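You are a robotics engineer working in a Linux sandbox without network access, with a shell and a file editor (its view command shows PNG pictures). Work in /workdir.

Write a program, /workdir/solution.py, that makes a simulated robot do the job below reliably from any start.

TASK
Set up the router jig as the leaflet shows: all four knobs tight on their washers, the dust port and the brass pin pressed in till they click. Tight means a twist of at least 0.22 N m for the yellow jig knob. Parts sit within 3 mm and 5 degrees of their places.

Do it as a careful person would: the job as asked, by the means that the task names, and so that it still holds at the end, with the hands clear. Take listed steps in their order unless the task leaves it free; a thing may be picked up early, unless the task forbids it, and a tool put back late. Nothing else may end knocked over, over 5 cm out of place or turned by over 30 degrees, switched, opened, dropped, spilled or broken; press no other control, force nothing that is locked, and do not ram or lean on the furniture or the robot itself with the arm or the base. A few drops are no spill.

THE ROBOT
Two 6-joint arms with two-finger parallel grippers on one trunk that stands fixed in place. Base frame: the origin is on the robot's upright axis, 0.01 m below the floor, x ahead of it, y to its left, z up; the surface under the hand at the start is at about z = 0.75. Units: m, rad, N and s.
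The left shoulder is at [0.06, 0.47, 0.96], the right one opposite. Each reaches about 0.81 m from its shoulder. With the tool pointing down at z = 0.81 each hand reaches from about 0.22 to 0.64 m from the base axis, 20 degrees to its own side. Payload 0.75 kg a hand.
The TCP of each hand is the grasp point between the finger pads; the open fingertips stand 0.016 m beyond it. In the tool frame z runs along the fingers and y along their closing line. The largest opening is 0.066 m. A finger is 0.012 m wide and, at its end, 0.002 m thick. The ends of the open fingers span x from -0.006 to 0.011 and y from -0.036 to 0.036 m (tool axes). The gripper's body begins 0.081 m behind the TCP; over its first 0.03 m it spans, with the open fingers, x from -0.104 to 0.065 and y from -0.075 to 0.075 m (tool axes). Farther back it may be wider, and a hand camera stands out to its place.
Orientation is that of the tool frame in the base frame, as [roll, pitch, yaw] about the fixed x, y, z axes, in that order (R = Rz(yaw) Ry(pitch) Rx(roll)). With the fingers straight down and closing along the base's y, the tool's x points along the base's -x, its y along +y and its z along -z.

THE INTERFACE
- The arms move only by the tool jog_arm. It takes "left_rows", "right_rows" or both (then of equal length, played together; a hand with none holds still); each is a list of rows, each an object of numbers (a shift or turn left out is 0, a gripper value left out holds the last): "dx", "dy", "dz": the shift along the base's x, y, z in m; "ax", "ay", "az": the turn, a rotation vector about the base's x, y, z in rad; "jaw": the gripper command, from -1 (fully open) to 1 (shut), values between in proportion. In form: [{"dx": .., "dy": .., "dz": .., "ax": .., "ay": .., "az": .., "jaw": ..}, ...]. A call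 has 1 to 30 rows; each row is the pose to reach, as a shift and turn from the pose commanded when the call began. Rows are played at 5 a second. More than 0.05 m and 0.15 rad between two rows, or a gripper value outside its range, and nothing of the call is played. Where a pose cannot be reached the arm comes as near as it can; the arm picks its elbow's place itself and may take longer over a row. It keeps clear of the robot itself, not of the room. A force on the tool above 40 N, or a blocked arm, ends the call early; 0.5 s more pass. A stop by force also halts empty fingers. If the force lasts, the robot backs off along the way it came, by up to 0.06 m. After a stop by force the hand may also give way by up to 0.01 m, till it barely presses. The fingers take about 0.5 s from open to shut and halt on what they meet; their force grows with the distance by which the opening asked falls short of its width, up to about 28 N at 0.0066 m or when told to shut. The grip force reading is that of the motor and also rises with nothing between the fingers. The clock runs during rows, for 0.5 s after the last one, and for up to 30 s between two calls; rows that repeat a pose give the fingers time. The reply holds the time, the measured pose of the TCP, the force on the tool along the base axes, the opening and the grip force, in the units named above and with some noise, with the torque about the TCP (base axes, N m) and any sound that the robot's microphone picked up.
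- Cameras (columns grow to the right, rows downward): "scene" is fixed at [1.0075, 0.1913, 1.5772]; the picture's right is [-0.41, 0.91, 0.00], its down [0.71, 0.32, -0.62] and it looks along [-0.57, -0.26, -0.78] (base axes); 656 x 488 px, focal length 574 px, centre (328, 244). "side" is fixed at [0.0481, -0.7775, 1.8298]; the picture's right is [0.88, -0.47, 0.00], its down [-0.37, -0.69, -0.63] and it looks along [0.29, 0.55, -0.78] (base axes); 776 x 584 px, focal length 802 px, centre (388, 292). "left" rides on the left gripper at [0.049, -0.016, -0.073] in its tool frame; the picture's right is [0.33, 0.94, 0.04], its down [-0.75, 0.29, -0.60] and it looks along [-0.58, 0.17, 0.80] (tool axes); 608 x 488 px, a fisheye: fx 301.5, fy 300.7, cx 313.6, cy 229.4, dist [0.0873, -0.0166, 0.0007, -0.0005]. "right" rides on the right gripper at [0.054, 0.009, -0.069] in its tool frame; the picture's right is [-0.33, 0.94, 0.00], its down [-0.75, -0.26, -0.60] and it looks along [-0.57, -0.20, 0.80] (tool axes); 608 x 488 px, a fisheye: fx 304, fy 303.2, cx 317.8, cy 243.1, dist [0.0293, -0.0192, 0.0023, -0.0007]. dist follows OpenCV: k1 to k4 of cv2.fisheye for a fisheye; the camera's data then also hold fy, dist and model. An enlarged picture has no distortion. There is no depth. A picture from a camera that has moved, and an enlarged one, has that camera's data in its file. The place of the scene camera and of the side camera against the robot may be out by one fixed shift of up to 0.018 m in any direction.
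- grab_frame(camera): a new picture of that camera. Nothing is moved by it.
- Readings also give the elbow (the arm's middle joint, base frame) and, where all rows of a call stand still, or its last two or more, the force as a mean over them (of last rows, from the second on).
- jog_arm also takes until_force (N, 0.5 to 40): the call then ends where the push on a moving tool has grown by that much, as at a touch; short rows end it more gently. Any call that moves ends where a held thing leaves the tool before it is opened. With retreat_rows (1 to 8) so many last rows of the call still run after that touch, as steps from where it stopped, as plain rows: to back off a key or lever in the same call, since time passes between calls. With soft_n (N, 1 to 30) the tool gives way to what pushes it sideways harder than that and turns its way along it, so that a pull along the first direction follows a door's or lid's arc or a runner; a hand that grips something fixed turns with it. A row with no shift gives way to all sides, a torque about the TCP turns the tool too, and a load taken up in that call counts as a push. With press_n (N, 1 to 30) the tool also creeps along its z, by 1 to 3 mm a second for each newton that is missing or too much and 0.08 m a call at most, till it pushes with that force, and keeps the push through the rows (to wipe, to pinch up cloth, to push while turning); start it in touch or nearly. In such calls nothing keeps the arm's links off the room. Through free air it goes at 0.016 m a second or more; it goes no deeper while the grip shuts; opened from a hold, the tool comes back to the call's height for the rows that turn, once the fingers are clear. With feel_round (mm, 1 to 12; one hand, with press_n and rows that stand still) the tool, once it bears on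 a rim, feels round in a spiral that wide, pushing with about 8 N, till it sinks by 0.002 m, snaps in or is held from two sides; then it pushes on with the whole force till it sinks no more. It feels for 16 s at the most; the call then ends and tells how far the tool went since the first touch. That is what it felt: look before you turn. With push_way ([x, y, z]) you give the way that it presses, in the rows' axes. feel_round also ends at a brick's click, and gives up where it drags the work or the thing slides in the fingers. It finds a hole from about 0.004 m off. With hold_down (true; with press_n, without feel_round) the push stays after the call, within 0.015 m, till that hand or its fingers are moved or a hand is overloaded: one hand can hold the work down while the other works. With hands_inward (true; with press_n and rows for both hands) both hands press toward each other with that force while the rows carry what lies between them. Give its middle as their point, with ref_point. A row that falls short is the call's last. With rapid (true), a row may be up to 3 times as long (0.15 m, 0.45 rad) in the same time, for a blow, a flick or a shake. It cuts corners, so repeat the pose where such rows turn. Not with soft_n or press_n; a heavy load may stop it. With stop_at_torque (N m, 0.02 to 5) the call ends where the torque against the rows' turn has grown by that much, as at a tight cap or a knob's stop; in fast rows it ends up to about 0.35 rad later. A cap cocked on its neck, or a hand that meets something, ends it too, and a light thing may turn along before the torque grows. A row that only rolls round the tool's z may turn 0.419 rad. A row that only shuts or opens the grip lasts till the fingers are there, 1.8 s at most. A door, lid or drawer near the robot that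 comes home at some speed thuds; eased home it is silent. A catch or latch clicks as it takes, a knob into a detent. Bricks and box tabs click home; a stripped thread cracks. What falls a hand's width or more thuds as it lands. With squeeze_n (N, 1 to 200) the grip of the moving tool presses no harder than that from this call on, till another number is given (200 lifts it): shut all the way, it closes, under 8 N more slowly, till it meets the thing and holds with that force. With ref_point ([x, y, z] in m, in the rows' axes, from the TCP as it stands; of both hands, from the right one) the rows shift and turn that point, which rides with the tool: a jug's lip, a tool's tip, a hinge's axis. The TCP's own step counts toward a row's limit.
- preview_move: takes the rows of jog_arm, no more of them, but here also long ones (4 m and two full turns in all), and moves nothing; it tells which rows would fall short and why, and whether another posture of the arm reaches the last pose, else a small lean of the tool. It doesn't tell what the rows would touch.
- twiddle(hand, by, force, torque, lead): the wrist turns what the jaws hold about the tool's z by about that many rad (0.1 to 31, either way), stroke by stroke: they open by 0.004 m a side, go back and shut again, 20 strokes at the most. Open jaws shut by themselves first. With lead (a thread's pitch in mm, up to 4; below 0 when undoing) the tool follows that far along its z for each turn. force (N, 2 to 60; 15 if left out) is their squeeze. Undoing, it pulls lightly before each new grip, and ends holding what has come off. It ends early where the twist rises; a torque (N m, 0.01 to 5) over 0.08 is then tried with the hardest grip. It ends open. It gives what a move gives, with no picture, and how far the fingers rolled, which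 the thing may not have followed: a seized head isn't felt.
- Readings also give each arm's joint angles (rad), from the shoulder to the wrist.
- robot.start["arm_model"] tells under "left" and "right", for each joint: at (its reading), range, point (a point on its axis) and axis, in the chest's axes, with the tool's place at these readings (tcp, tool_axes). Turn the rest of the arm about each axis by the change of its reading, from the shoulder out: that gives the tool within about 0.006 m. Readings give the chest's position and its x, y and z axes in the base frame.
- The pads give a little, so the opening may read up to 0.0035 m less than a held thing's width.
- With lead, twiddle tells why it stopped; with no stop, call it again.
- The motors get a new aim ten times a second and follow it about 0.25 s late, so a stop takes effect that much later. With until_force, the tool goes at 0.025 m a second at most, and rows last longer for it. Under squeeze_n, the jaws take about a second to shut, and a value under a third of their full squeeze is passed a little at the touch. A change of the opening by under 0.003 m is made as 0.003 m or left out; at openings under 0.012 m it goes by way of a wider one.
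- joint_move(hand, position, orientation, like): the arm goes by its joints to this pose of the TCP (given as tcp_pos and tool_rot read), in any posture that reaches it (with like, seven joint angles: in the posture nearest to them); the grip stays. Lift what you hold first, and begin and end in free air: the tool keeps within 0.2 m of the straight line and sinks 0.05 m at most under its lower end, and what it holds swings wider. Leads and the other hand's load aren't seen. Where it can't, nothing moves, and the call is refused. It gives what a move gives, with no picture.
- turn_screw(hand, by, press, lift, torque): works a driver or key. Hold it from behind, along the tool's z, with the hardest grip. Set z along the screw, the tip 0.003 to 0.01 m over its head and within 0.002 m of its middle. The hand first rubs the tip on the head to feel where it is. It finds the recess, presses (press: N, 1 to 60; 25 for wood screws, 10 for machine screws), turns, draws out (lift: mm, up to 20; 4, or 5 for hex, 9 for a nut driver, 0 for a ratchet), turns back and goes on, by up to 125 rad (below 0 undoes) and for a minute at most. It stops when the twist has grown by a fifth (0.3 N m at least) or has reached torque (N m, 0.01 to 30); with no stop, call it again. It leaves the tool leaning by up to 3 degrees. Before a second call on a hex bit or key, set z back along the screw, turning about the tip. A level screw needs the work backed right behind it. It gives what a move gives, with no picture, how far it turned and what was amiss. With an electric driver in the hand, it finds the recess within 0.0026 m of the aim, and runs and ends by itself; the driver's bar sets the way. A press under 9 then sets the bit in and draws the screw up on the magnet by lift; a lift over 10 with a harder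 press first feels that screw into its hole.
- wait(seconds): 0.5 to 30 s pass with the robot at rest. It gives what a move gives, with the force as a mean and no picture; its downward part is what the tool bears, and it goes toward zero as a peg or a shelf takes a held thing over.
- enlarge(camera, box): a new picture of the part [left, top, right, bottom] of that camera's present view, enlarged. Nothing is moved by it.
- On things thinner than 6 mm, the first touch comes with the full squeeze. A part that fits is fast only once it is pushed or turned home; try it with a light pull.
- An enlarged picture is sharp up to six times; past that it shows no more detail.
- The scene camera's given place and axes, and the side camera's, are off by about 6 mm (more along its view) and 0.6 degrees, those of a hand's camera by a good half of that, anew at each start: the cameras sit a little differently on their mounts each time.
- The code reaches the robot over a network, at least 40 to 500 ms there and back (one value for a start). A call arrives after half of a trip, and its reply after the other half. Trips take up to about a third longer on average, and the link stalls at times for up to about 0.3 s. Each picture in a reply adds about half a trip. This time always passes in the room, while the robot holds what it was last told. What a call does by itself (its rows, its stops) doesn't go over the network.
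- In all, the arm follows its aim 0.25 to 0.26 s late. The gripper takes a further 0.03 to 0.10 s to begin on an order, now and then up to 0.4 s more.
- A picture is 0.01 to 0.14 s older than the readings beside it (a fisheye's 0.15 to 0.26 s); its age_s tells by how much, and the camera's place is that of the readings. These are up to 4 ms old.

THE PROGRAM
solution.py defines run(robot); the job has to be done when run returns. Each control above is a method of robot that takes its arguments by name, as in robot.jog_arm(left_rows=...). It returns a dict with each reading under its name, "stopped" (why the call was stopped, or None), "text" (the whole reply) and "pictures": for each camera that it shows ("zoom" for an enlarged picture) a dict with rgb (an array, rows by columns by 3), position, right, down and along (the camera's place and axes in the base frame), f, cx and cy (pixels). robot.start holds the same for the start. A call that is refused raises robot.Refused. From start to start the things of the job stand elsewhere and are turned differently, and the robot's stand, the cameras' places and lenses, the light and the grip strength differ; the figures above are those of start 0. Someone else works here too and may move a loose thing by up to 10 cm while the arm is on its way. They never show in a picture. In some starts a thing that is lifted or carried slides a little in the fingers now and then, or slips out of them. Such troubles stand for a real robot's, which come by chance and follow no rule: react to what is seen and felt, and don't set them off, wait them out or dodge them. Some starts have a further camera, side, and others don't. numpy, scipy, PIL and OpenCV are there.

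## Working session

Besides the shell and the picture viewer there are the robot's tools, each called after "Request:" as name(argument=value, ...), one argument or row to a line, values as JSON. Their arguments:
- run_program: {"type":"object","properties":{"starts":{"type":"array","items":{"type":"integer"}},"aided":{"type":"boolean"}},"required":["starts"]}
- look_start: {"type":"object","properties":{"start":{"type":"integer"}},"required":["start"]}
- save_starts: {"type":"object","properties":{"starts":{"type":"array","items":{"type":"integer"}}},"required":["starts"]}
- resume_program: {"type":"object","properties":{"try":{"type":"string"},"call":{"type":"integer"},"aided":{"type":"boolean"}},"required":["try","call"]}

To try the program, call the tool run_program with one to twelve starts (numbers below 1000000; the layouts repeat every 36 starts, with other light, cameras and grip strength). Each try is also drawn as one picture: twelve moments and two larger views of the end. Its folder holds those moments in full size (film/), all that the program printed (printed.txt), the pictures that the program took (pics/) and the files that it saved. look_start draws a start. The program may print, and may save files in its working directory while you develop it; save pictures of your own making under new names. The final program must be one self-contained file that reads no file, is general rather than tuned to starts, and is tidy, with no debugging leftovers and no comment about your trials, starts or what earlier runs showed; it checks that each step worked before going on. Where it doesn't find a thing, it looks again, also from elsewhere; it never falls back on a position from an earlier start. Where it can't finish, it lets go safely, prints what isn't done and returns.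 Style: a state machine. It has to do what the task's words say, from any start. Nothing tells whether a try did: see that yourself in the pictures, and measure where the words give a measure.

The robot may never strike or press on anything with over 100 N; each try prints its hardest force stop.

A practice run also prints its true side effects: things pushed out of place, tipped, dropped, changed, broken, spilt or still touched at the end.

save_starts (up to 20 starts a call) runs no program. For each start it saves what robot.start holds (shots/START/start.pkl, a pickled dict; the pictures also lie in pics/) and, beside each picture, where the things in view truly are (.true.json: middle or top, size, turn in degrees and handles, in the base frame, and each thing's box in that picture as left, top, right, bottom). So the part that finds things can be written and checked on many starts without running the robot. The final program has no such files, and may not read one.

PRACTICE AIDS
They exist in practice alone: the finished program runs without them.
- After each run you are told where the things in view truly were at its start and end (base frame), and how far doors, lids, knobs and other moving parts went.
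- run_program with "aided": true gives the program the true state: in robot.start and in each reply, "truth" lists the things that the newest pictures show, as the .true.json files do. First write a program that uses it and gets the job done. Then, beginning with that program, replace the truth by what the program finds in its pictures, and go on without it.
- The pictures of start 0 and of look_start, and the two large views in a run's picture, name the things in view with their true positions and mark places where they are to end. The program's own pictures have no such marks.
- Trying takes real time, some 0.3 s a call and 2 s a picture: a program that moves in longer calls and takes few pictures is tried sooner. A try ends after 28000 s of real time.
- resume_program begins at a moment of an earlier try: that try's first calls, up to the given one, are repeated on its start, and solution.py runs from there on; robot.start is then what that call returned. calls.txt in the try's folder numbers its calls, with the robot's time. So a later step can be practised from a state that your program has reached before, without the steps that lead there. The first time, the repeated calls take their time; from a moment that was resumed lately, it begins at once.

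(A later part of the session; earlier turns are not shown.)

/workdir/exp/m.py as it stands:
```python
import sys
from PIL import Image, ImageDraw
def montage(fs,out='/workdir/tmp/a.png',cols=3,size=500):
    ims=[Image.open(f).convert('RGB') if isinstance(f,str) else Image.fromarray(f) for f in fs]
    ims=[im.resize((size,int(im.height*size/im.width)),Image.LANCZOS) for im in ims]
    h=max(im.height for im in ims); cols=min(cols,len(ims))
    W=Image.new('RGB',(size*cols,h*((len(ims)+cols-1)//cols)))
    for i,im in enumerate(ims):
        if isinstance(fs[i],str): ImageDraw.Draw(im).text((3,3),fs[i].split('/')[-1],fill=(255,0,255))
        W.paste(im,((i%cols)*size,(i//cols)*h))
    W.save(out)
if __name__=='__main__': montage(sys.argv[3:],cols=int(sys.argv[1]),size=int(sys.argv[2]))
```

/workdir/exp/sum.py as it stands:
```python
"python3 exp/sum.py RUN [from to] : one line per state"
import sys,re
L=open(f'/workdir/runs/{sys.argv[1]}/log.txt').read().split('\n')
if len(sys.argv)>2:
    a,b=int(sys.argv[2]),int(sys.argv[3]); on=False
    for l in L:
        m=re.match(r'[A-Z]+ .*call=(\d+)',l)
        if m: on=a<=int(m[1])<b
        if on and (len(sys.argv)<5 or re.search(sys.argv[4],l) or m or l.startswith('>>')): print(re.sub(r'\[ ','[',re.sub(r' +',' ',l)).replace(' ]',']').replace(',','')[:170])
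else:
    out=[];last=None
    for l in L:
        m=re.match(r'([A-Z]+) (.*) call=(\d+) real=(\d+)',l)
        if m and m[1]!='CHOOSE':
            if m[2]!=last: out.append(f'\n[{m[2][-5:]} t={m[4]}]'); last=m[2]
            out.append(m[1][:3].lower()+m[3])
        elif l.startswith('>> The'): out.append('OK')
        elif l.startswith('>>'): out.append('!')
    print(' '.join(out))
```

```bash
cd /workdir && python3 exp/sum.py 013_start5 378 426 'mover|base now' ; python3 exp/sum.py 013_start5 888 990 'dest|plan|mover|#' ; python3 exp/sum.py 013_start5 1113 1200 'dest|plan|mover'; cat src/k_drag.py
```

```text
CHOOSE dust port call=378 real=763 cpu=52
 mover from [521.4 -4.3 85.2] [((-52 -38) [471.0 2.0 73.0]) ((88 -38) [417.0 -13.0 89.0])] []
PULL comb call=378 real=764 cpu=53
 base now [476.9 3.1 70.1]
CHOOSE comb call=402 real=810 cpu=54
 mover from [476.9 3.1 70.1] [((88 -38) [413.0 -14.0 88.0])] []
PULL comb call=402 real=811 cpu=55
 base now [413.8 -13. 88.7]
CHOOSE comb call=425 real=858 cpu=55
TAKE comb call=425 real=858 cpu=55
CHECK washer call=888 real=1659 cpu=75
 #179 jig sup=0.78/0.67 n=358 d=[0.4 1.2 -0.8] [-1. -1. -6.]
 #180 washer sup=0.77/0.56 n=405 d=[0.3 0.8 0.4] [14. -34. -4.]
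>> The washer is in its place.
CHOOSE washer call=891 real=1666 cpu=75
 plan knob seat right 19.1 at [300.8 -232.5 738.2] lean 37 open 51
TAKE knob call=891 real=1676 cpu=84
 #181 knob sup=0.70/0.67 n=311 d=[-3.1 1.3 -1.4] [10. 17. 3.]
 #182 knob sup=0.73/0.64 n=284 d=[0.4 1.5 0.7] [-3. 19. 14.]
CARRY knob call=906 real=1703 cpu=85
 dest False [565.6 13.7 747.2] lean 39 cam -0.6
CHOOSE knob call=911 real=1716 cpu=85
 plan knob seat left 11.0 at [565.6 13.7 747.2] lean 40 open 51
TAKE knob call=911 real=1725 cpu=94
 #183 knob sup=0.15/0.08 n=278 d=[14.8 2.4 6.] [20. 15. 470.]
>> Setback in TAKE: the knob is not where it was
RECOVER knob call=916 real=1742 cpu=95
 #184 jig sup=0.88/0.84 n=428 d=[0. 0.3 0.5] [-1. 1. 1.]
SEARCH knob call=920 real=1749 cpu=95
 #185 id knob sup=0.78 tint=1.00 at=[576.4 20.1 754.2] tilt=45 h=-0.7
CHOOSE knob call=923 real=1757 cpu=97
 plan knob seat right 34.1 at [422.6 -299.9 747.7] lean 34 open 51
TAKE knob call=923 real=1766 cpu=106
 #186 knob sup=0.76/0.71 n=305 d=[-1.5 -1.4 -0.5] [-1. -39. 9.]
 #187 knob sup=0.72/0.66 n=283 d=[-0.6 -0.6 -0.] [-4. 4. 0.]
CARRY knob call=939 real=1797 cpu=107
 dest False [540.5 -9.3 747.2] lean 34 cam -0.6
CHOOSE knob call=944 real=1811 cpu=107
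 plan knob seat right 33.6 at [540.5 -9.3 747.2] lean 35 open 51
TAKE knob call=944 real=1821 cpu=117
 #188 knob sup=0.79/0.74 n=284 d=[7.1 3.8 -2.] [-5. 8. 6.]
CHOOSE knob call=946 real=1830 cpu=117
 plan knob seat NONE
 plan knob park NONE
 plan knob park NONE
 mover from [414.8 -12.9 88.7] [] []
>> Setback in CHOOSE: there is no way to bring the knob to its place
RECOVER knob call=946 real=1845 cpu=132
 #189 jig sup=0.86/0.84 n=412 d=[-0.4 -0.9 -1.2] [-1. -0. 0.]
SEARCH knob call=950 real=1862 cpu=133
 #190 id knob sup=0.75 tint=0.57 at=[550.2 -5.3 747.1] tilt=2 h=-0.7
CHOOSE knob call=953 real=1867 cpu=134
 plan knob seat right 34.1 at [550.2 -5.5 747.8] lean 37 open 51
TAKE knob call=953 real=1877 cpu=144
 #191 knob sup=0.79/0.76 n=299 d=[-3. 0.5 -2.1] [-37. 20. 7.]
>> Setback in TAKE: the fingers missed the knob
RECOVER knob call=967 real=1899 cpu=144
 #192 jig sup=0.86/0.83 n=422 d=[0.2 -0.7 -0.9] [-1. -0. -0.]
>> SKIP knob
SEARCH knob call=971 real=1906 cpu=144
CHOOSE knob call=971 real=1906 cpu=144
 plan knob seat right 0.1 at [473.2 -409.3 747.7] lean 2 open 51
TAKE knob call=971 real=1913 cpu=151
 #193 knob sup=0.71/0.68 n=402 d=[0.4 2.6 -0.5] [13. 0. 2.]
 #194 knob sup=0.80/0.74 n=311 d=[0.9 0.8 0.6] [40. 26. -1.]
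CARRY knob call=986 real=1938 cpu=152
 dest True [359.3 -119.1 817.7] lean 3 cam -0.0
 #195 knob sup=0.76/0.70 n=309 d=[-0.4 0. -0.1] [1. 19. -0.]
 #196 jig sup=0.74/0.58 n=383 d=[1.3 -0.8 -1.2] [-1. -1. -2.]
 #197 knob sup=0.81/0.77 n=148 d=[-0.3 0.2 -0.1] [11. 15. -5.]
 #198 knob sup=0.82/0.78 n=149 d=[-0.1 -0. 0.3] [-1. 8. 2.]
 #199 knob sup=0.84/0.75 n=150 d=[-0.1 -0.1 -0.] [-4. 1. -1.]
 #200 knob sup=0.81/0.76 n=149 d=[-0.4 0. 0.3] [12. -3. -3.]
CHECK knob call=1113 real=2488 cpu=156
>> The knob is in its place.
CHOOSE knob call=1117 real=2493 cpu=157
 plan knob seat NONE
 plan knob park NONE
 plan knob park NONE
 mover from [412.1 -17.1 88.] [] []
>> Setback in CHOOSE: there is no way to bring the knob to its place
RECOVER knob call=1117 real=2504 cpu=169
SEARCH knob call=1121 real=2518 cpu=169
CHOOSE knob call=1124 real=2524 cpu=170
 plan knob seat NONE
 plan knob park NONE
 plan knob park NONE
 mover from [411.1 -16.4 88.] [] []
>> Setback in CHOOSE: there is no way to bring the knob to its place
RECOVER knob call=1124 real=2536 cpu=182
SEARCH knob call=1128 real=2548 cpu=182
CHOOSE knob call=1131 real=2555 cpu=184
 plan knob seat right 44.6 at [547.1 -5. 747.5] lean 29 open 51
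TAKE knob call=1131 real=2562 cpu=191
CHOOSE knob call=1134 real=2574 cpu=192
 plan knob seat right 24.5 at [654.9 -168.9 737.9] lean 32 open 51
TAKE knob call=1134 real=2581 cpu=199
CARRY knob call=1142 real=2598 cpu=200
 dest False [517.5 15.8 747.2] lean 30 cam -0.5
CHOOSE knob call=1148 real=2612 cpu=200
 plan knob seat right 26.8 at [517.5 15.8 747.2] lean 30 open 46
TAKE knob call=1148 real=2619 cpu=207
CARRY knob call=1159 real=2640 cpu=208
 dest False [561.4 -82.5 747.3] lean 29 cam -0.5
CHOOSE knob call=1166 real=2654 cpu=209
 plan knob seat right 22.5 at [561.4 -82.5 747.3] lean 30 open 51
TAKE knob call=1166 real=2661 cpu=216
CARRY knob call=1177 real=2679 cpu=217
 dest False [517.5 15.8 747.2] lean 31 cam -0.5
CHOOSE knob call=1183 real=2691 cpu=217
 plan knob seat right 26.8 at [517.5 15.8 747.2] lean 30 open 46
TAKE knob call=1183 real=2698 cpu=224
CARRY knob call=1191 real=2715 cpu=226
 dest False [561.4 -82.5 747.3] lean 30 cam -0.5
CHOOSE knob call=1198 real=2728 cpu=226
 plan knob seat right 22.5 at [561.4 -82.5 747.3] lean 30 open 51
TAKE knob call=1198 real=2736 cpu=233

# ---------------------------------------------------------------- planning how to draw the base within reach

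EASY_REACH = 0.565
LEEWAY = {PIN: (0, 0.06), FENCE: (0.12, 0), PORT: (0, 0.08), COMB: (0.1, 0), WASHER: (0, 0.06), KNOB: (0, 0)}
GYRATION = 0.11
PULL_STEP = 0.0125


def in_frames(places, points):
    """The points' x and y in each of the level frames given by x, y and yaw."""
    dx, dy = np.moveaxis(points[:, :2] - places[..., None, :2], -1, 0)
    cos, sin = np.cos(places[..., 2:]), np.sin(places[..., 2:])
    return np.stack([cos * dx + sin * dy, cos * dy - sin * dx], -1)


def overreach(site, arms, places, seat):
    """How far a seat lies beyond easy reach with the base at these places.

    A leaning hand gains some reach: along the base for the long parts, any way for the round ones."""
    along, around = LEEWAY[seat.kind]
    shoulders = in_frames(places, np.array([arm.chain.shoulder for arm in arms]))
    offsets = np.maximum(np.abs(shoulders - np.array(seat.spot[:2]) * site.unit) - [along, 0], 0)
    return np.maximum(lengths(offsets).min(-1) - around - EASY_REACH, 0)


def place_of(T):
    return np.array([T[0, 3], T[1, 3], heading(T[:, 0])])


def dragged(places, stud, shifts):
    """Where the base gets to when one of its studs is drawn by a small shift."""
    lever = (spin(EZ, places[..., 2]) @ np.r_[stud, 0])[..., :2]
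    across = lever[..., ::-1] * [-1, 1]
    turn = (across * shifts).sum(-1, keepdims=True) / (GYRATION ** 2 + stud @ stud)
    return places + np.concatenate([shifts - turn * across, turn], -1)


@dataclass
class Pull:
    """One pull at a stud: the base's places on the way."""
    seat: Seat
    places: np.ndarray


class Mover:
    """Finds a few pulls at the studs that bring the seats within reach, and the parts that are in the way."""

    def __init__(self, site, arms, urgent, fixed=()):
        self.site, self.arms, self.urgent = site, arms, urgent
        self.half = site.shape(BASE).corners.max(0)[:2]
        self.start = place_of(site.base)
        self.things = [apply(p.T, site.shape(p.kind).points[::len(site.shape(p.kind).points) // 40 + 1]) for p in site.loose]
        self.things += site.clouds()[:2]
        self.tolls = np.array([1000 if p in fixed else 12 if p.kind is FENCE else 2.5 for p in site.loose] + [1000] * 2)
        self.margins = np.minimum(self.gaps(self.start) - 2 * MM, 0.012)
        self.overhang_limit = np.maximum(self.overhang(self.start) + 3 * MM, 0.008)

    def gaps(self, places):
        return np.stack([(np.abs(in_frames(places, points)) - self.half).max(-1).min(-1) for points in self.things], -1)

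    def overhang(self, places):
        corners = apply(inv(self.site.board) @ flat(places * [1, 1, 0], places[..., 2]), self.site.shape(BASE).clouds[0][:4])
        extent = np.concatenate([corners[..., :2], -corners[..., :2]], -1).max(-2)
        return extent - np.tile(self.site.shape(BOARD).corners.max(0)[:2], 2)

    def shortfall(self, places):
        return sum(overreach(self.site, self.arms, places, seat) * (500 if seat in self.urgent else 8)
                   for seat in self.site.seats if not seat.done)

    def grips(self, seat, places):
        """The best arm and tool poses for holding this stud through these places; None if there are none."""
        site, relief = self.site, self.site.relief(without=[BASE])
        while seat.under and not seat.under.part:
            seat = Seat(seat.kind, (*seat.spot[:2], seat.under.spot[2]), 0, seat.under.under)
        point = np.add(seat.spot, (0, 0, 4)) * site.unit
        grasps = np.concatenate([pinches(point, spin(EZ, yaw * DEG), np.arange(-50, 51, 10) * DEG) for yaw in range(0, 180, 15)])
        tools = flat(np.c_[places[:, :2], np.full(len(places), site.base[2, 3])], places[:, 2])[:, None] @ grasps
        options, askew = [], (1 - (tools[:, :, :3, 1] @ unit((tools[-1] - tools[0])[:, :3, 3].mean(0))) ** 2).mean(0)
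        for arm in self.arms:
            first = tool_costs(arm, tools[0], 0.014, relief, rise=0.015)[0]
            last = tool_costs(arm, tools[-1], 0.014, Relief(0, [PLATFORM]), rise=0.015)[0]
            costs = np.where(np.abs(arm.joints(tools[0]) - arm.joints(tools[-1])).max(1) < 1.5, first + last + 6 * askew, np.inf)
            options.append((costs.min(), arm, tools[:, costs.argmin()]))
        cost, arm, tools = min(options, key=lambda option: option[0])
        return (arm, tools) if np.isfinite(cost) else None

    def plan(self):
        """The pulls, and the parts that have to go before them."""
        site = self.site
        studs = [s for s in site.seats if s.kind is KNOB and not s.part]
        ways = np.array([level(angle * DEG)[:2] for angle in range(0, 360, 15)]) * PULL_STEP
        shoulders = np.array([arm.chain.shoulder for arm in self.arms])
        beam = [(0.0, [], self.start, np.zeros(len(self.things), bool))]
        best = (self.shortfall(self.start) - 1, [], beam[0][3])
        for _ in range(3):
            spent, histories, starts, hits = (np.array(c) if k != 1 else c for k, c in enumerate(zip(*beam)))
            found = []
            for seat in studs:
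                if not histories[0] and not self.grips(seat, starts):
                    continue
                stud, trail = np.array(seat.spot[:2]) * site.unit, [np.repeat(starts[:, None], len(ways), 1)]
                for _ in range(8):
                    trail.append(dragged(trail[-1], stud, ways))
                trail = np.stack(trail, 2)
                hit = np.logical_or.accumulate(self.gaps(trail) < self.margins, axis=2) | hits[:, None, None]
                held = np.maximum.accumulate(lengths(in_frames(trail, shoulders) - stud), axis=2).min(-1) < 0.7
                fair = held & np.logical_and.accumulate((self.overhang(trail) <= self.overhang_limit).all(-1), axis=2)
                cost = spent[:, None, None] + 1 + 0.012 * seat.spot[2] + 5 * PULL_STEP * np.arange(9)
                total = np.where(fair, cost + hit @ self.tolls + self.shortfall(trail), np.inf)[..., 1:]
                for b, w, n in zip(*np.unravel_index(np.argsort(total, axis=None)[:300], total.shape)):
                    pulls = histories[b] + [Pull(seat, trail[b, w, :n + 2])]
                    found.append((total[b, w, n], cost[b, 0, n + 1], pulls, trail[b, w, n + 1], hit[b, w, n + 1]))
            distinct = {}
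            for option in sorted(found, key=lambda option: option[0]):
                if option[0] < 900:
                    distinct.setdefault(tuple(np.round(option[3] / [0.025, 0.025, 0.15])), option)
            options = list(distinct.values())[:24]
            if not options:
                break
            best = min(best, (options[0][0], options[0][2], options[0][4]), key=lambda option: option[0])
            beam = [option[1:] for option in options]
        return best[1], [part for part, hit in zip(site.loose, best[2]) if hit]

    def swept(self, pulls):
        """The room that the base takes up during these pulls."""
        corners = lattice(*[(-h - 0.015, h + 0.015) for h in self.half], (1,))
        return [apply(flat(place * [1, 1, 0], place[2]), corners) for pull in pulls for place in pull.places]
```

```bash
cd /workdir && python3 exp/sum.py 013_start6 | cut -c1-300;  python3 exp/sum.py 013_start6 0 260 'dest|plan|mover|offset|jog|base now' | tail -32; python3 exp/sum.py 013_start11 1220 1235 | cut -c1-200; grep -m1 "jog122[3-9].*out of reach" runs/013_start11/log.txt | cut -c1-700; sed -n '1224,1229p' runs/013_start11/calls.txt | cut -c1-250
```

```text
[ t=0] cal0 sea81 
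[fence t=307] tak129 car139 ! rec158 ! rec161 ! rec167 ! rec171 ! rec174 ! rec176 ! rec178 ! rec180 ! rec182 ! rec184 ! rec186 ! rec188 ! rec190 ! rec192 ! rec194 fin194 ! !
RECOVER fence call=176 real=405 cpu=49
 dest NONE
>> Setback in RECOVER: no free way for the right arm
RECOVER fence call=178 real=409 cpu=49
 dest NONE
>> Setback in RECOVER: no free way for the right arm
RECOVER fence call=180 real=413 cpu=49
 dest NONE
>> Setback in RECOVER: no free way for the right arm
RECOVER fence call=182 real=416 cpu=49
 dest NONE
>> Setback in RECOVER: no free way for the right arm
RECOVER fence call=184 real=420 cpu=50
 dest NONE
>> Setback in RECOVER: no free way for the right arm
RECOVER fence call=186 real=424 cpu=50
 dest NONE
>> Setback in RECOVER: no free way for the right arm
RECOVER fence call=188 real=427 cpu=50
 dest NONE
>> Setback in RECOVER: no free way for the right arm
RECOVER fence call=190 real=431 cpu=50
 dest NONE
>> Setback in RECOVER: no free way for the right arm
RECOVER fence call=192 real=435 cpu=50
 dest NONE
>> Setback in RECOVER: no free way for the right arm
RECOVER fence call=194 real=438 cpu=50
FINISH fence call=194 real=438 cpu=50
>> Setback in FINISH: no free way for the right arm
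 jog196 q6=0.50 w=65.9 g=0.1 F [8.7 3.1 2.8] M [0.08 -0.07 -0.11] ['heard: thud']
>> Not done: fence dust port washer knob
RECOVER washer call=1223 real=2094 cpu=94
 #220 washer sup=0.95/0.90 n=257 d=[0. -0. 0.] [-5. -0. -5.]
 dest NONE
 jog1227 q6=-0.68 w=25.0 g=33.1 F [0.5 0.0 2.1] M [0.1 0.17 0.02] ["right hand out of reach approached as far as the arm can: row 11 (row 11: the arm would meet the robot
>> Setback in RECOVER: the right arm's move ended early: out of reach
RECOVER washer call=1227 real=2111 cpu=97
 #221 washer sup=0.92/0.89 n=257 d=[0. -0. 0.] [-2. -1. -0.]
 dest NONE
 jog1232 q6=-0.70 w=25.0 g=33.6 F [2.2 -0.1 2.5] M [0.08 0.16 0.11] ["right hand out of reach approached as far as the arm can: row 3 (row 3: the arm would meet the robot
>> Setback in RECOVER: the right arm's move ended early: out of reach
RECOVER washer call=1232 real=2120 cpu=97
 #222 washer sup=0.95/0.93 n=257 d=[0. -0. 0.] [-1. -0. -9.]
 dest NONE
 jog1238 q6=-0.70 w=25.0 g=32.9 F [0.1 -0.8 1.6] M [0.11 0.19 0.04] ["right hand out of reach approached as far as the arm can: row 3 (row 3: the arm would meet the robot
>> Setback in RECOVER: the right arm's move ended early: out of reach
    jog1227  q6=-0.68 w=25.0 g=33.1 F [0.5, 0.0, 2.1] M [0.1, 0.17, 0.02] ["right hand out of reach, approached as far as the arm can: row 11 (row 11: the arm would meet the robot's body; short by 0.003 m and 0.0 rad)"]
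1224 1608.8 s jog_arm
1225 1609.0 s enlarge
1226 1615.0 s jog_arm
1227 1617.8 s jog_arm
1228 1618.7 s joint_move
1229 1620.8 s jog_arm
```

```bash
cd /workdir && python3 exp/sum.py 013_start6 129 172 'dest|plan|mover|offset|jog|base now|#|trim' | cut -c1-190; python3 exp/sum.py 013_start11 1071 1100 'dest|plan' ; ls runs/013_start6/film runs/013_start5/film; python3 exp/m.py 2 780 runs/013_start5/film/$(ls runs/013_start5/film | sed -n 5p) runs/013_start6/film/$(ls runs/013_start6/film | sed -n 10p)
```

```text
CHOOSE call=129 real=307 cpu=46
 plan fence seat right 1.4 at [377.8 82.3 741.9] lean 25 open 44
TAKE fence call=129 real=307 cpu=46
 #18 fence sup=0.98/0.95 n=464 d=[0.3 0.6 -5.6] [-4. -1. -2.]
 trim [-0. -0.4 -0.8] [-0. -3. 1.] call 136
 jog137 q6=2.37 w=32.8 g=25.6 F [-1.2 -3.6 10.5] M [-0.11 -0.16 -0.05] []
 #19 fence sup=0.89/0.82 n=387 d=[-0.3 0.1 0.8] [-12. 17. 7.]
CARRY fence call=139 real=323 cpu=46
 dest True [568.5 -133.8 764.7] lean 26 cam 0.4
 #20 fence sup=0.89/0.82 n=378 d=[1.1 0.1 0.4] [1. -29. -3.]
 #21 jig sup=0.95/0.93 n=163 d=[0.3 0.9 -0.6] [-1. -0. -1.]
 #22 fence sup=0.91/0.82 n=342 d=[-0. 0.2 0.] [6. 0. -3.]
 offset [1.1 -0.8 64.1] tilt 6 F [-13.9 -6.3 -2.6]
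 trim [-4.4 -1. -2.9] [-4. 16. 4.] call 154
 #23 fence sup=0.90/0.81 n=344 d=[-0.1 -0.2 0.1] [-4. 3. 1.]
 offset [-0.4 0.6 55.3] tilt 7 F [-4.4 -2.7 0.5]
 #24 fence sup=0.62/0.28 n=85 d=[-19.8 -31.8 20.2] [-1400. 428. 98.]
 offset [27.3 -6.6 39.1] tilt 1429 F [1.8 0.1 15.1]
>> Setback in CARRY: the right arm can't follow a straight line there
RECOVER fence call=158 real=359 cpu=47
 #25 fence sup=0.56/0.11 n=71 d=[-1.8 -0.8 1.2] [-86. 14. 31.]
 dest NONE
 jog161 q6=2.21 w=28.9 g=23.5 F [1.4 0.6 -6.7] M [-0.16 -0.16 0.07] ['stopped in row 7 (right hand): the arm was blocked; the commanded pose is now the measured one']
>> Setback in RECOVER: the right arm's move ended early: stopped in row 7 (right hand): the arm was blocked; the commanded pose is now the measured one
RECOVER fence call=161 real=369 cpu=48
 #26 fence sup=0.38/0.00 n=71 d=[-3.4 -0.9 -2.6] [12. -111. 17.]
 jog167 q6=0.50 w=28.9 g=23.9 F [6.5 9.0 -1.9] M [0.3 -0.24 0.17] ['stopped in row 11 (right hand): the force on the tool passed its limit at 40 N (the readings are from 
>> Setback in RECOVER: the right arm's move ended early: stopped in row 11 (right hand): the force on the tool passed its limit at 40 N (the readings are from after the s
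RECOVER fence call=167 real=387 cpu=48
 #27 fence sup=0.61/0.58 n=79 d=[5.7 2.5 0.8] [38. 74. -8.]
 dest NONE
 jog171 q6=0.44 w=28.9 g=23.3 F [0.8 0.5 -2.2] M [-0.06 -0.08 -0.03] ['stopped in row 9 (right hand): the force on the tool passed its limit at 42 N (the readings are fro
>> Setback in RECOVER: the right arm's move ended early: stopped in row 9 (right hand): the force on the tool passed its limit at 42 N (the readings are from after the st
RECOVER fence call=171 real=396 cpu=49
 #28 fence sup=0.94/0.92 n=209 d=[4.7 -44.2 17.8] [-1734. 4. 14.]
 dest NONE
>> Setback in RECOVER: no free way for the right arm
RECOVER washer call=1071 real=1861 cpu=88
 dest False [544.1 -324.8 755.3] lean 49 cam -0.8
CARRY washer call=1073 real=1868 cpu=90
 dest False [544.1 -324.8 755.3] lean 49 cam -0.8
CHOOSE washer call=1079 real=1884 cpu=90
 plan washer seat right 0.1 at [544.1 -324.8 755.3] lean 5 open 38
TAKE washer call=1079 real=1884 cpu=91
CHOOSE washer call=1082 real=1890 cpu=91
 plan washer seat right 0.3 at [289.7 -299.7 755.5] lean 5 open 38
TAKE washer call=1082 real=1890 cpu=91
CARRY washer call=1093 real=1903 cpu=92
 dest True [466.1 -86.6 816.3] lean 6 cam 0.1
>> Setback in CARRY: the washer doesn't go onto its place
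runs/013_start5/film:
00_0s.png
01_116s.png
02_294s.png
03_699s.png
04_1071s.png
05_1645s.png
06_2498s.png
07_3077s.png
08_3790s.png
09_4664s.png
10_5735s.png
11_6698s.png

runs/013_start6/film:
00_0s.png
01_23s.png
02_54s.png
03_78s.png
04_97s.png
05_132s.png
06_158s.png
07_205s.png
08_248s.png
09_295s.png
10_366s.png
11_413s.png
```

View /workdir/tmp/a.png

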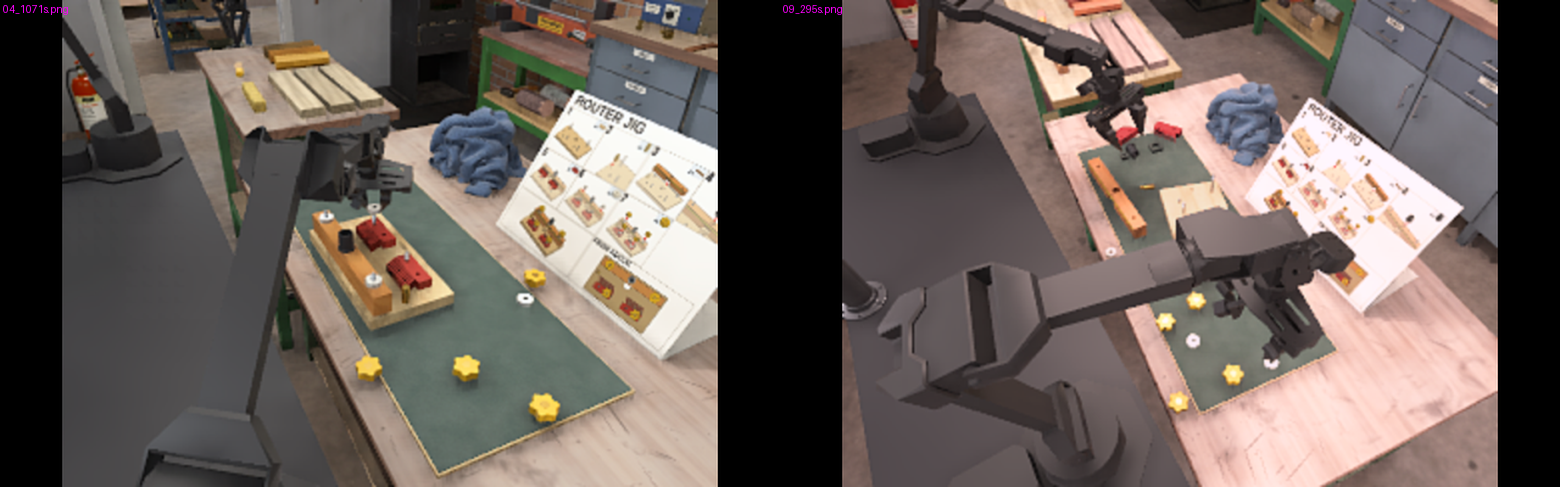

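```bash
cd /workdir && sed -n '/^class Fit/,$p;/^def doubt/,/^$/p' src/d_vision.py | head -150; cat exp/mock.py
```

```text
class Fit:
    """A pose, the share of its edges that the pictures bear out, their number, and that share in the worst quarter."""
    T: np.ndarray
    support: float = 0.0
    points: int = 0
    weakest: float = 0.0


def quarters_of(pixels):
    """Masks that divide an outline into its two ends and its two sides."""
    u = np.linalg.svd(pixels - pixels.mean(0), full_matrices=False)[0]
    quarters = np.rint(np.arctan2(u[:, 1], u[:, 0]) / np.pi * 2) % 4
    return [quarters == k for k in np.unique(quarters)]


def doubt(shift, turn):
def doubt(shift, turn):
    """The information matrix of a pose that is known within these spreads."""
    """The information matrix of a pose that is known within these spreads."""
    return np.diag(1 / np.r_[np.broadcast_to(shift, 3), np.broadcast_to(turn, 3)] ** 2)
    return np.diag(1 / np.r_[np.broadcast_to(shift, 3), np.broadcast_to(turn, 3)] ** 2)



def visible_outline(shape, T, view, spacing, hiding=None):
    points, directions, weights = shape.outline(T, view, spacing)
    cover = view.cover + hiding if hiding else view.cover
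    keep = ~cover.hide(view.eye, apply(T, points))
    return points[keep], directions[keep], weights[keep]


def refine(shape, T, views, prior, reach=12, hiding=None, anchor=None):
    """The pose near T at which the shape's edges lie best on the edges in the views."""
    anchor = T if anchor is None else anchor
    for reach in [r for r in (32, 20, 12, 7, 4, 3) if r <= reach]:
        sigma = 2.0 if reach > 12 else 1.0
        found = []
        for view in views:
            points, directions, weights = visible_outline(shape, T, view, 4 if reach < 7 else 6, hiding)
            if len(points) >= 5:
                world = apply(T, points)
                pixels, normals = view.project(world), view.normals(world, directions @ T[:3, :3].T)
                found.append((view, points, weights, pixels, normals, *edges_near(view, pixels, normals, reach, sigma)))
        if not found:
            return Fit(T)
        for width in reach * np.array([0.7, 0.55, 0.45, 0.35, 0.3]):
            H, g, verdicts = np.zeros((6, 6)), np.zeros(6), []
            for view, points, weights, pixels, normals, offsets, strengths in found:
                world = apply(T, points)
                misses = offsets - ((view.project(world) - pixels) * normals).sum(1)[:, None]
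                votes = strengths * np.exp(-0.5 * (misses / width) ** 2)
                rows, best = np.arange(len(points)), votes.argmax(1)
                w = votes[rows, best] * weights * min(1.0, 60 / len(points)) / width ** 2
                J = view.slopes(world, normals, T[:3, 3])
                H += J.T @ (J * w[:, None])
                g += J.T @ (w * misses[rows, best])
                verdicts.append((pixels, (strengths * np.exp(-0.5 * (misses / 1.5) ** 2)).max(1), weights))
            T = moved(T, np.linalg.solve(H + prior, g + prior @ step_between(T, anchor)))
    total = sum(weights.sum() for *_, weights in verdicts)
    weakest = min(np.average(agreeing[quarter], weights=weights[quarter])
                  for pixels, agreeing, weights in verdicts for quarter in quarters_of(pixels))
    return Fit(T, sum(agreeing @ weights for _, agreeing, weights in verdicts) / total, int(total), weakest)


def best_shifts(shape, T, view, radius, hiding=None, count=3):
    """Poses like T, shifted across the line of sight by up to radius to where the edges match best."""
    points, directions, weights = visible_outline(shape, T, view, 7, hiding)
    if len(points) < 5:
        return []
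    world = apply(T, points)
    pixels, normals = view.project(world), view.normals(world, directions @ T[:3, :3].T)
    middle = world.mean(0)
    sight = unit(middle - view.eye)
    axes = np.array([unit(np.cross(sight, view.T[:3, 1]))])
    axes = np.r_[axes, np.cross(sight, axes)]
    slopes = view.slopes(world, normals, middle)[:, :3] @ axes.T
    per_metre = np.median(np.linalg.norm(slopes, axis=1))
    ticks = np.linspace(-radius, radius, int(np.clip(radius * per_metre / 2.5, 3, 30)) * 2 + 1)
    grid = np.stack(np.meshgrid(ticks, ticks), -1).reshape(-1, 2)
    width = max(2.0, (ticks[1] - ticks[0]) * per_metre * 0.7)
    shrink = 2 ** int(np.log2(width / 1.2))
    field_ = oriented_edges(view, shrink)
    angles = np.round(np.arctan2(normals[:, 1], normals[:, 0]) / np.pi * len(field_)).astype(int) % len(field_)
    spots = np.round((view.project(world[None] + (grid @ axes)[:, None]) + 0.5) / shrink - 0.5).astype(int)
    spots = np.clip(spots, 0, np.array(field_.shape[:0:-1]) - 1)
    scores = (field_[angles, spots[..., 1], spots[..., 0]] @ weights).reshape(len(ticks), -1).astype(np.float32)
    peaks = np.where(scores >= cv2.dilate(scores, np.ones((5, 5))), scores, 0).ravel()
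    return [(peaks[k] / weights.sum(), shifted(T, grid[k] @ axes)) for k in np.argsort(-peaks)[:count] if peaks[k] > 0]


def oriented_edges(view, shrink, faint=0.04, ways=12):
    """For each direction of an edge's normal, how clearly such an edge runs near each pixel."""
    if ("edges", shrink) not in view.smoothed:
        image = cv2.resize(view.smooth(1.0), None, fx=1 / shrink, fy=1 / shrink, interpolation=cv2.INTER_AREA)
        image = np.log(image + 40)
        gx, gy = (cv2.Sobel(image, cv2.CV_32F, *d) / 8 for d in ((1, 0), (0, 1)))
        xx, yy, xy = (gx * gx).sum(2), (gy * gy).sum(2), (gx * gy).sum(2)
        power, way = np.hypot(xx - yy, 2 * xy), np.arctan2(2 * xy, xx - yy) / 2
        strength = power / (power + faint ** 2)
        view.smoothed["edges", shrink] = np.array([
            cv2.GaussianBlur(strength * np.cos(way - k * np.pi / ways).astype(np.float32) ** 16, (0, 0), 0.8)
            for k in range(ways)])
    return view.smoothed["edges", shrink]


def locate(shape, guesses, view, prior, radius, hiding=None, tries=3):
    """The best fit of the shape within radius of any of the guessed poses."""
    starts = [s for T in guesses for s in best_shifts(shape, T, view, radius, hiding)]
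    starts.sort(key=lambda s: -s[0])
    fits = [refine(shape, T, [view], prior, 20, hiding) for _, T in starts[:tries]]
    return best_of(fits + [Fit(guesses[0])])


def best_of(fits):
    return max(fits, key=lambda fit: fit.support)


def match(shape, guesses, view, prior, radius, hiding):
    """The fit at the first guess, or, where that is a poor one, the best fit near any guess."""
    fit = refine(shape, guesses[0], [view], prior, 20, hiding)
    return fit if fit.support > 0.72 else best_of([fit, locate(shape, guesses, view, prior, radius, hiding, tries=4)])

"kinematic mock: planning dead ends and crashes, no pictures"
exec(open('/workdir/exp/dev.py').read())
import os
os.makedirs('/tmp/mock',exist_ok=True); os.chdir('/tmp/mock')
class Rob:
    start=pickle.load(open('/workdir/shots/0/start.pkl','rb'))
    class Refused(Exception): pass
def m_follow(self,path,opening=None):
    path=np.array(path); assert not np.isnan(path).any()
    self.reading=path[-1]; self.aim=path[-1]
    if opening is not None: self.opening=self.width=opening
def m_grip(self,o):
    self.opening=o; self.width=o if o>0 else (J.move.width if CUR[0]=='take' else .007 if CUR[0]=='pull' else .034)
def m_roll(self,a,pace,**o):
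    self.reading=self.reading+np.eye(6)[5]*a*self.chain.side; ROLL[0]+=a>0
    return not(o and ROLL[0]%6==0)
Arm.follow=m_follow; Arm.grip=m_grip; Arm.roll=m_roll; Arm.relax=lambda s:None
Arm.haul=lambda s,tools:m_follow(s,s.joints(tools))
Eyes.see=lambda s,kind,g,*a,**k:g[0]
Eyes.see_held=lambda s,view=None:None
def sb(s,radius=0): s.base=s.site.base
Eyes.see_base=sb
Eyes.gauge=lambda s,seat:s.offset(seat,s.held_pose)
Arm.push=lambda s,*a:setattr(s,"reply",{"text":"snap"})
Hands.inspect=lambda s,seat,T:(sb(s),shifted(s.site.goal(seat),EZ*.006*(bool(seat.kind.crown) and not seat.fast)))[1]
Eyes.scan=lambda s,spot,v:[]
CUR=['']; ROLL=[0]; N={}
for st in State:
    if st is State.END: continue
    def wrap_(name,old):
        def new(self): CUR[0]=name; N[name]=N.get(name,0)+1; return old(self)
        setattr(Job,name,new)
    wrap_(st.name.lower(),getattr(Job,st.name.lower()))
OUT=[]
import builtins
def print(*a):
    if 'in its place.' not in a[0]: OUT.append(a[0][:90])
seed=int(sys.argv[1])
for s in (map(int,sys.argv[2:]) if len(sys.argv)>2 else range(36)):
    rng=np.random.default_rng(seed*100+s); J=Job(Rob); N.clear(); OUT.clear(); t=time.time()
    for a in J.arms: a.errors[:6]=rng.normal(0,[.012,.012,.02,.04,.04,.04])
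    site=truth_site(s,(seed%2,0))
    for p in site.loose:
        p.T=site.grounded(p.kind,p.T,p.T[:3,3]+EZ,[p])[0]; site.tread(p.kind,p.T)
    def cal(self=J):
        for a in J.arms: park(a,J.relief)
        J.site=site; J.hands=Hands(J.arms,site); J.hands.arm=J.arms[0]; return State.CHOOSE
    J.calibrate=cal
    J.run(); builtins.print(s,f"takes={N.get('take')} pulls={N.get('pull')} {time.time()-t:.0f}s",OUT[:3],OUT[-1] if len(OUT)>3 else '',flush=True)
```

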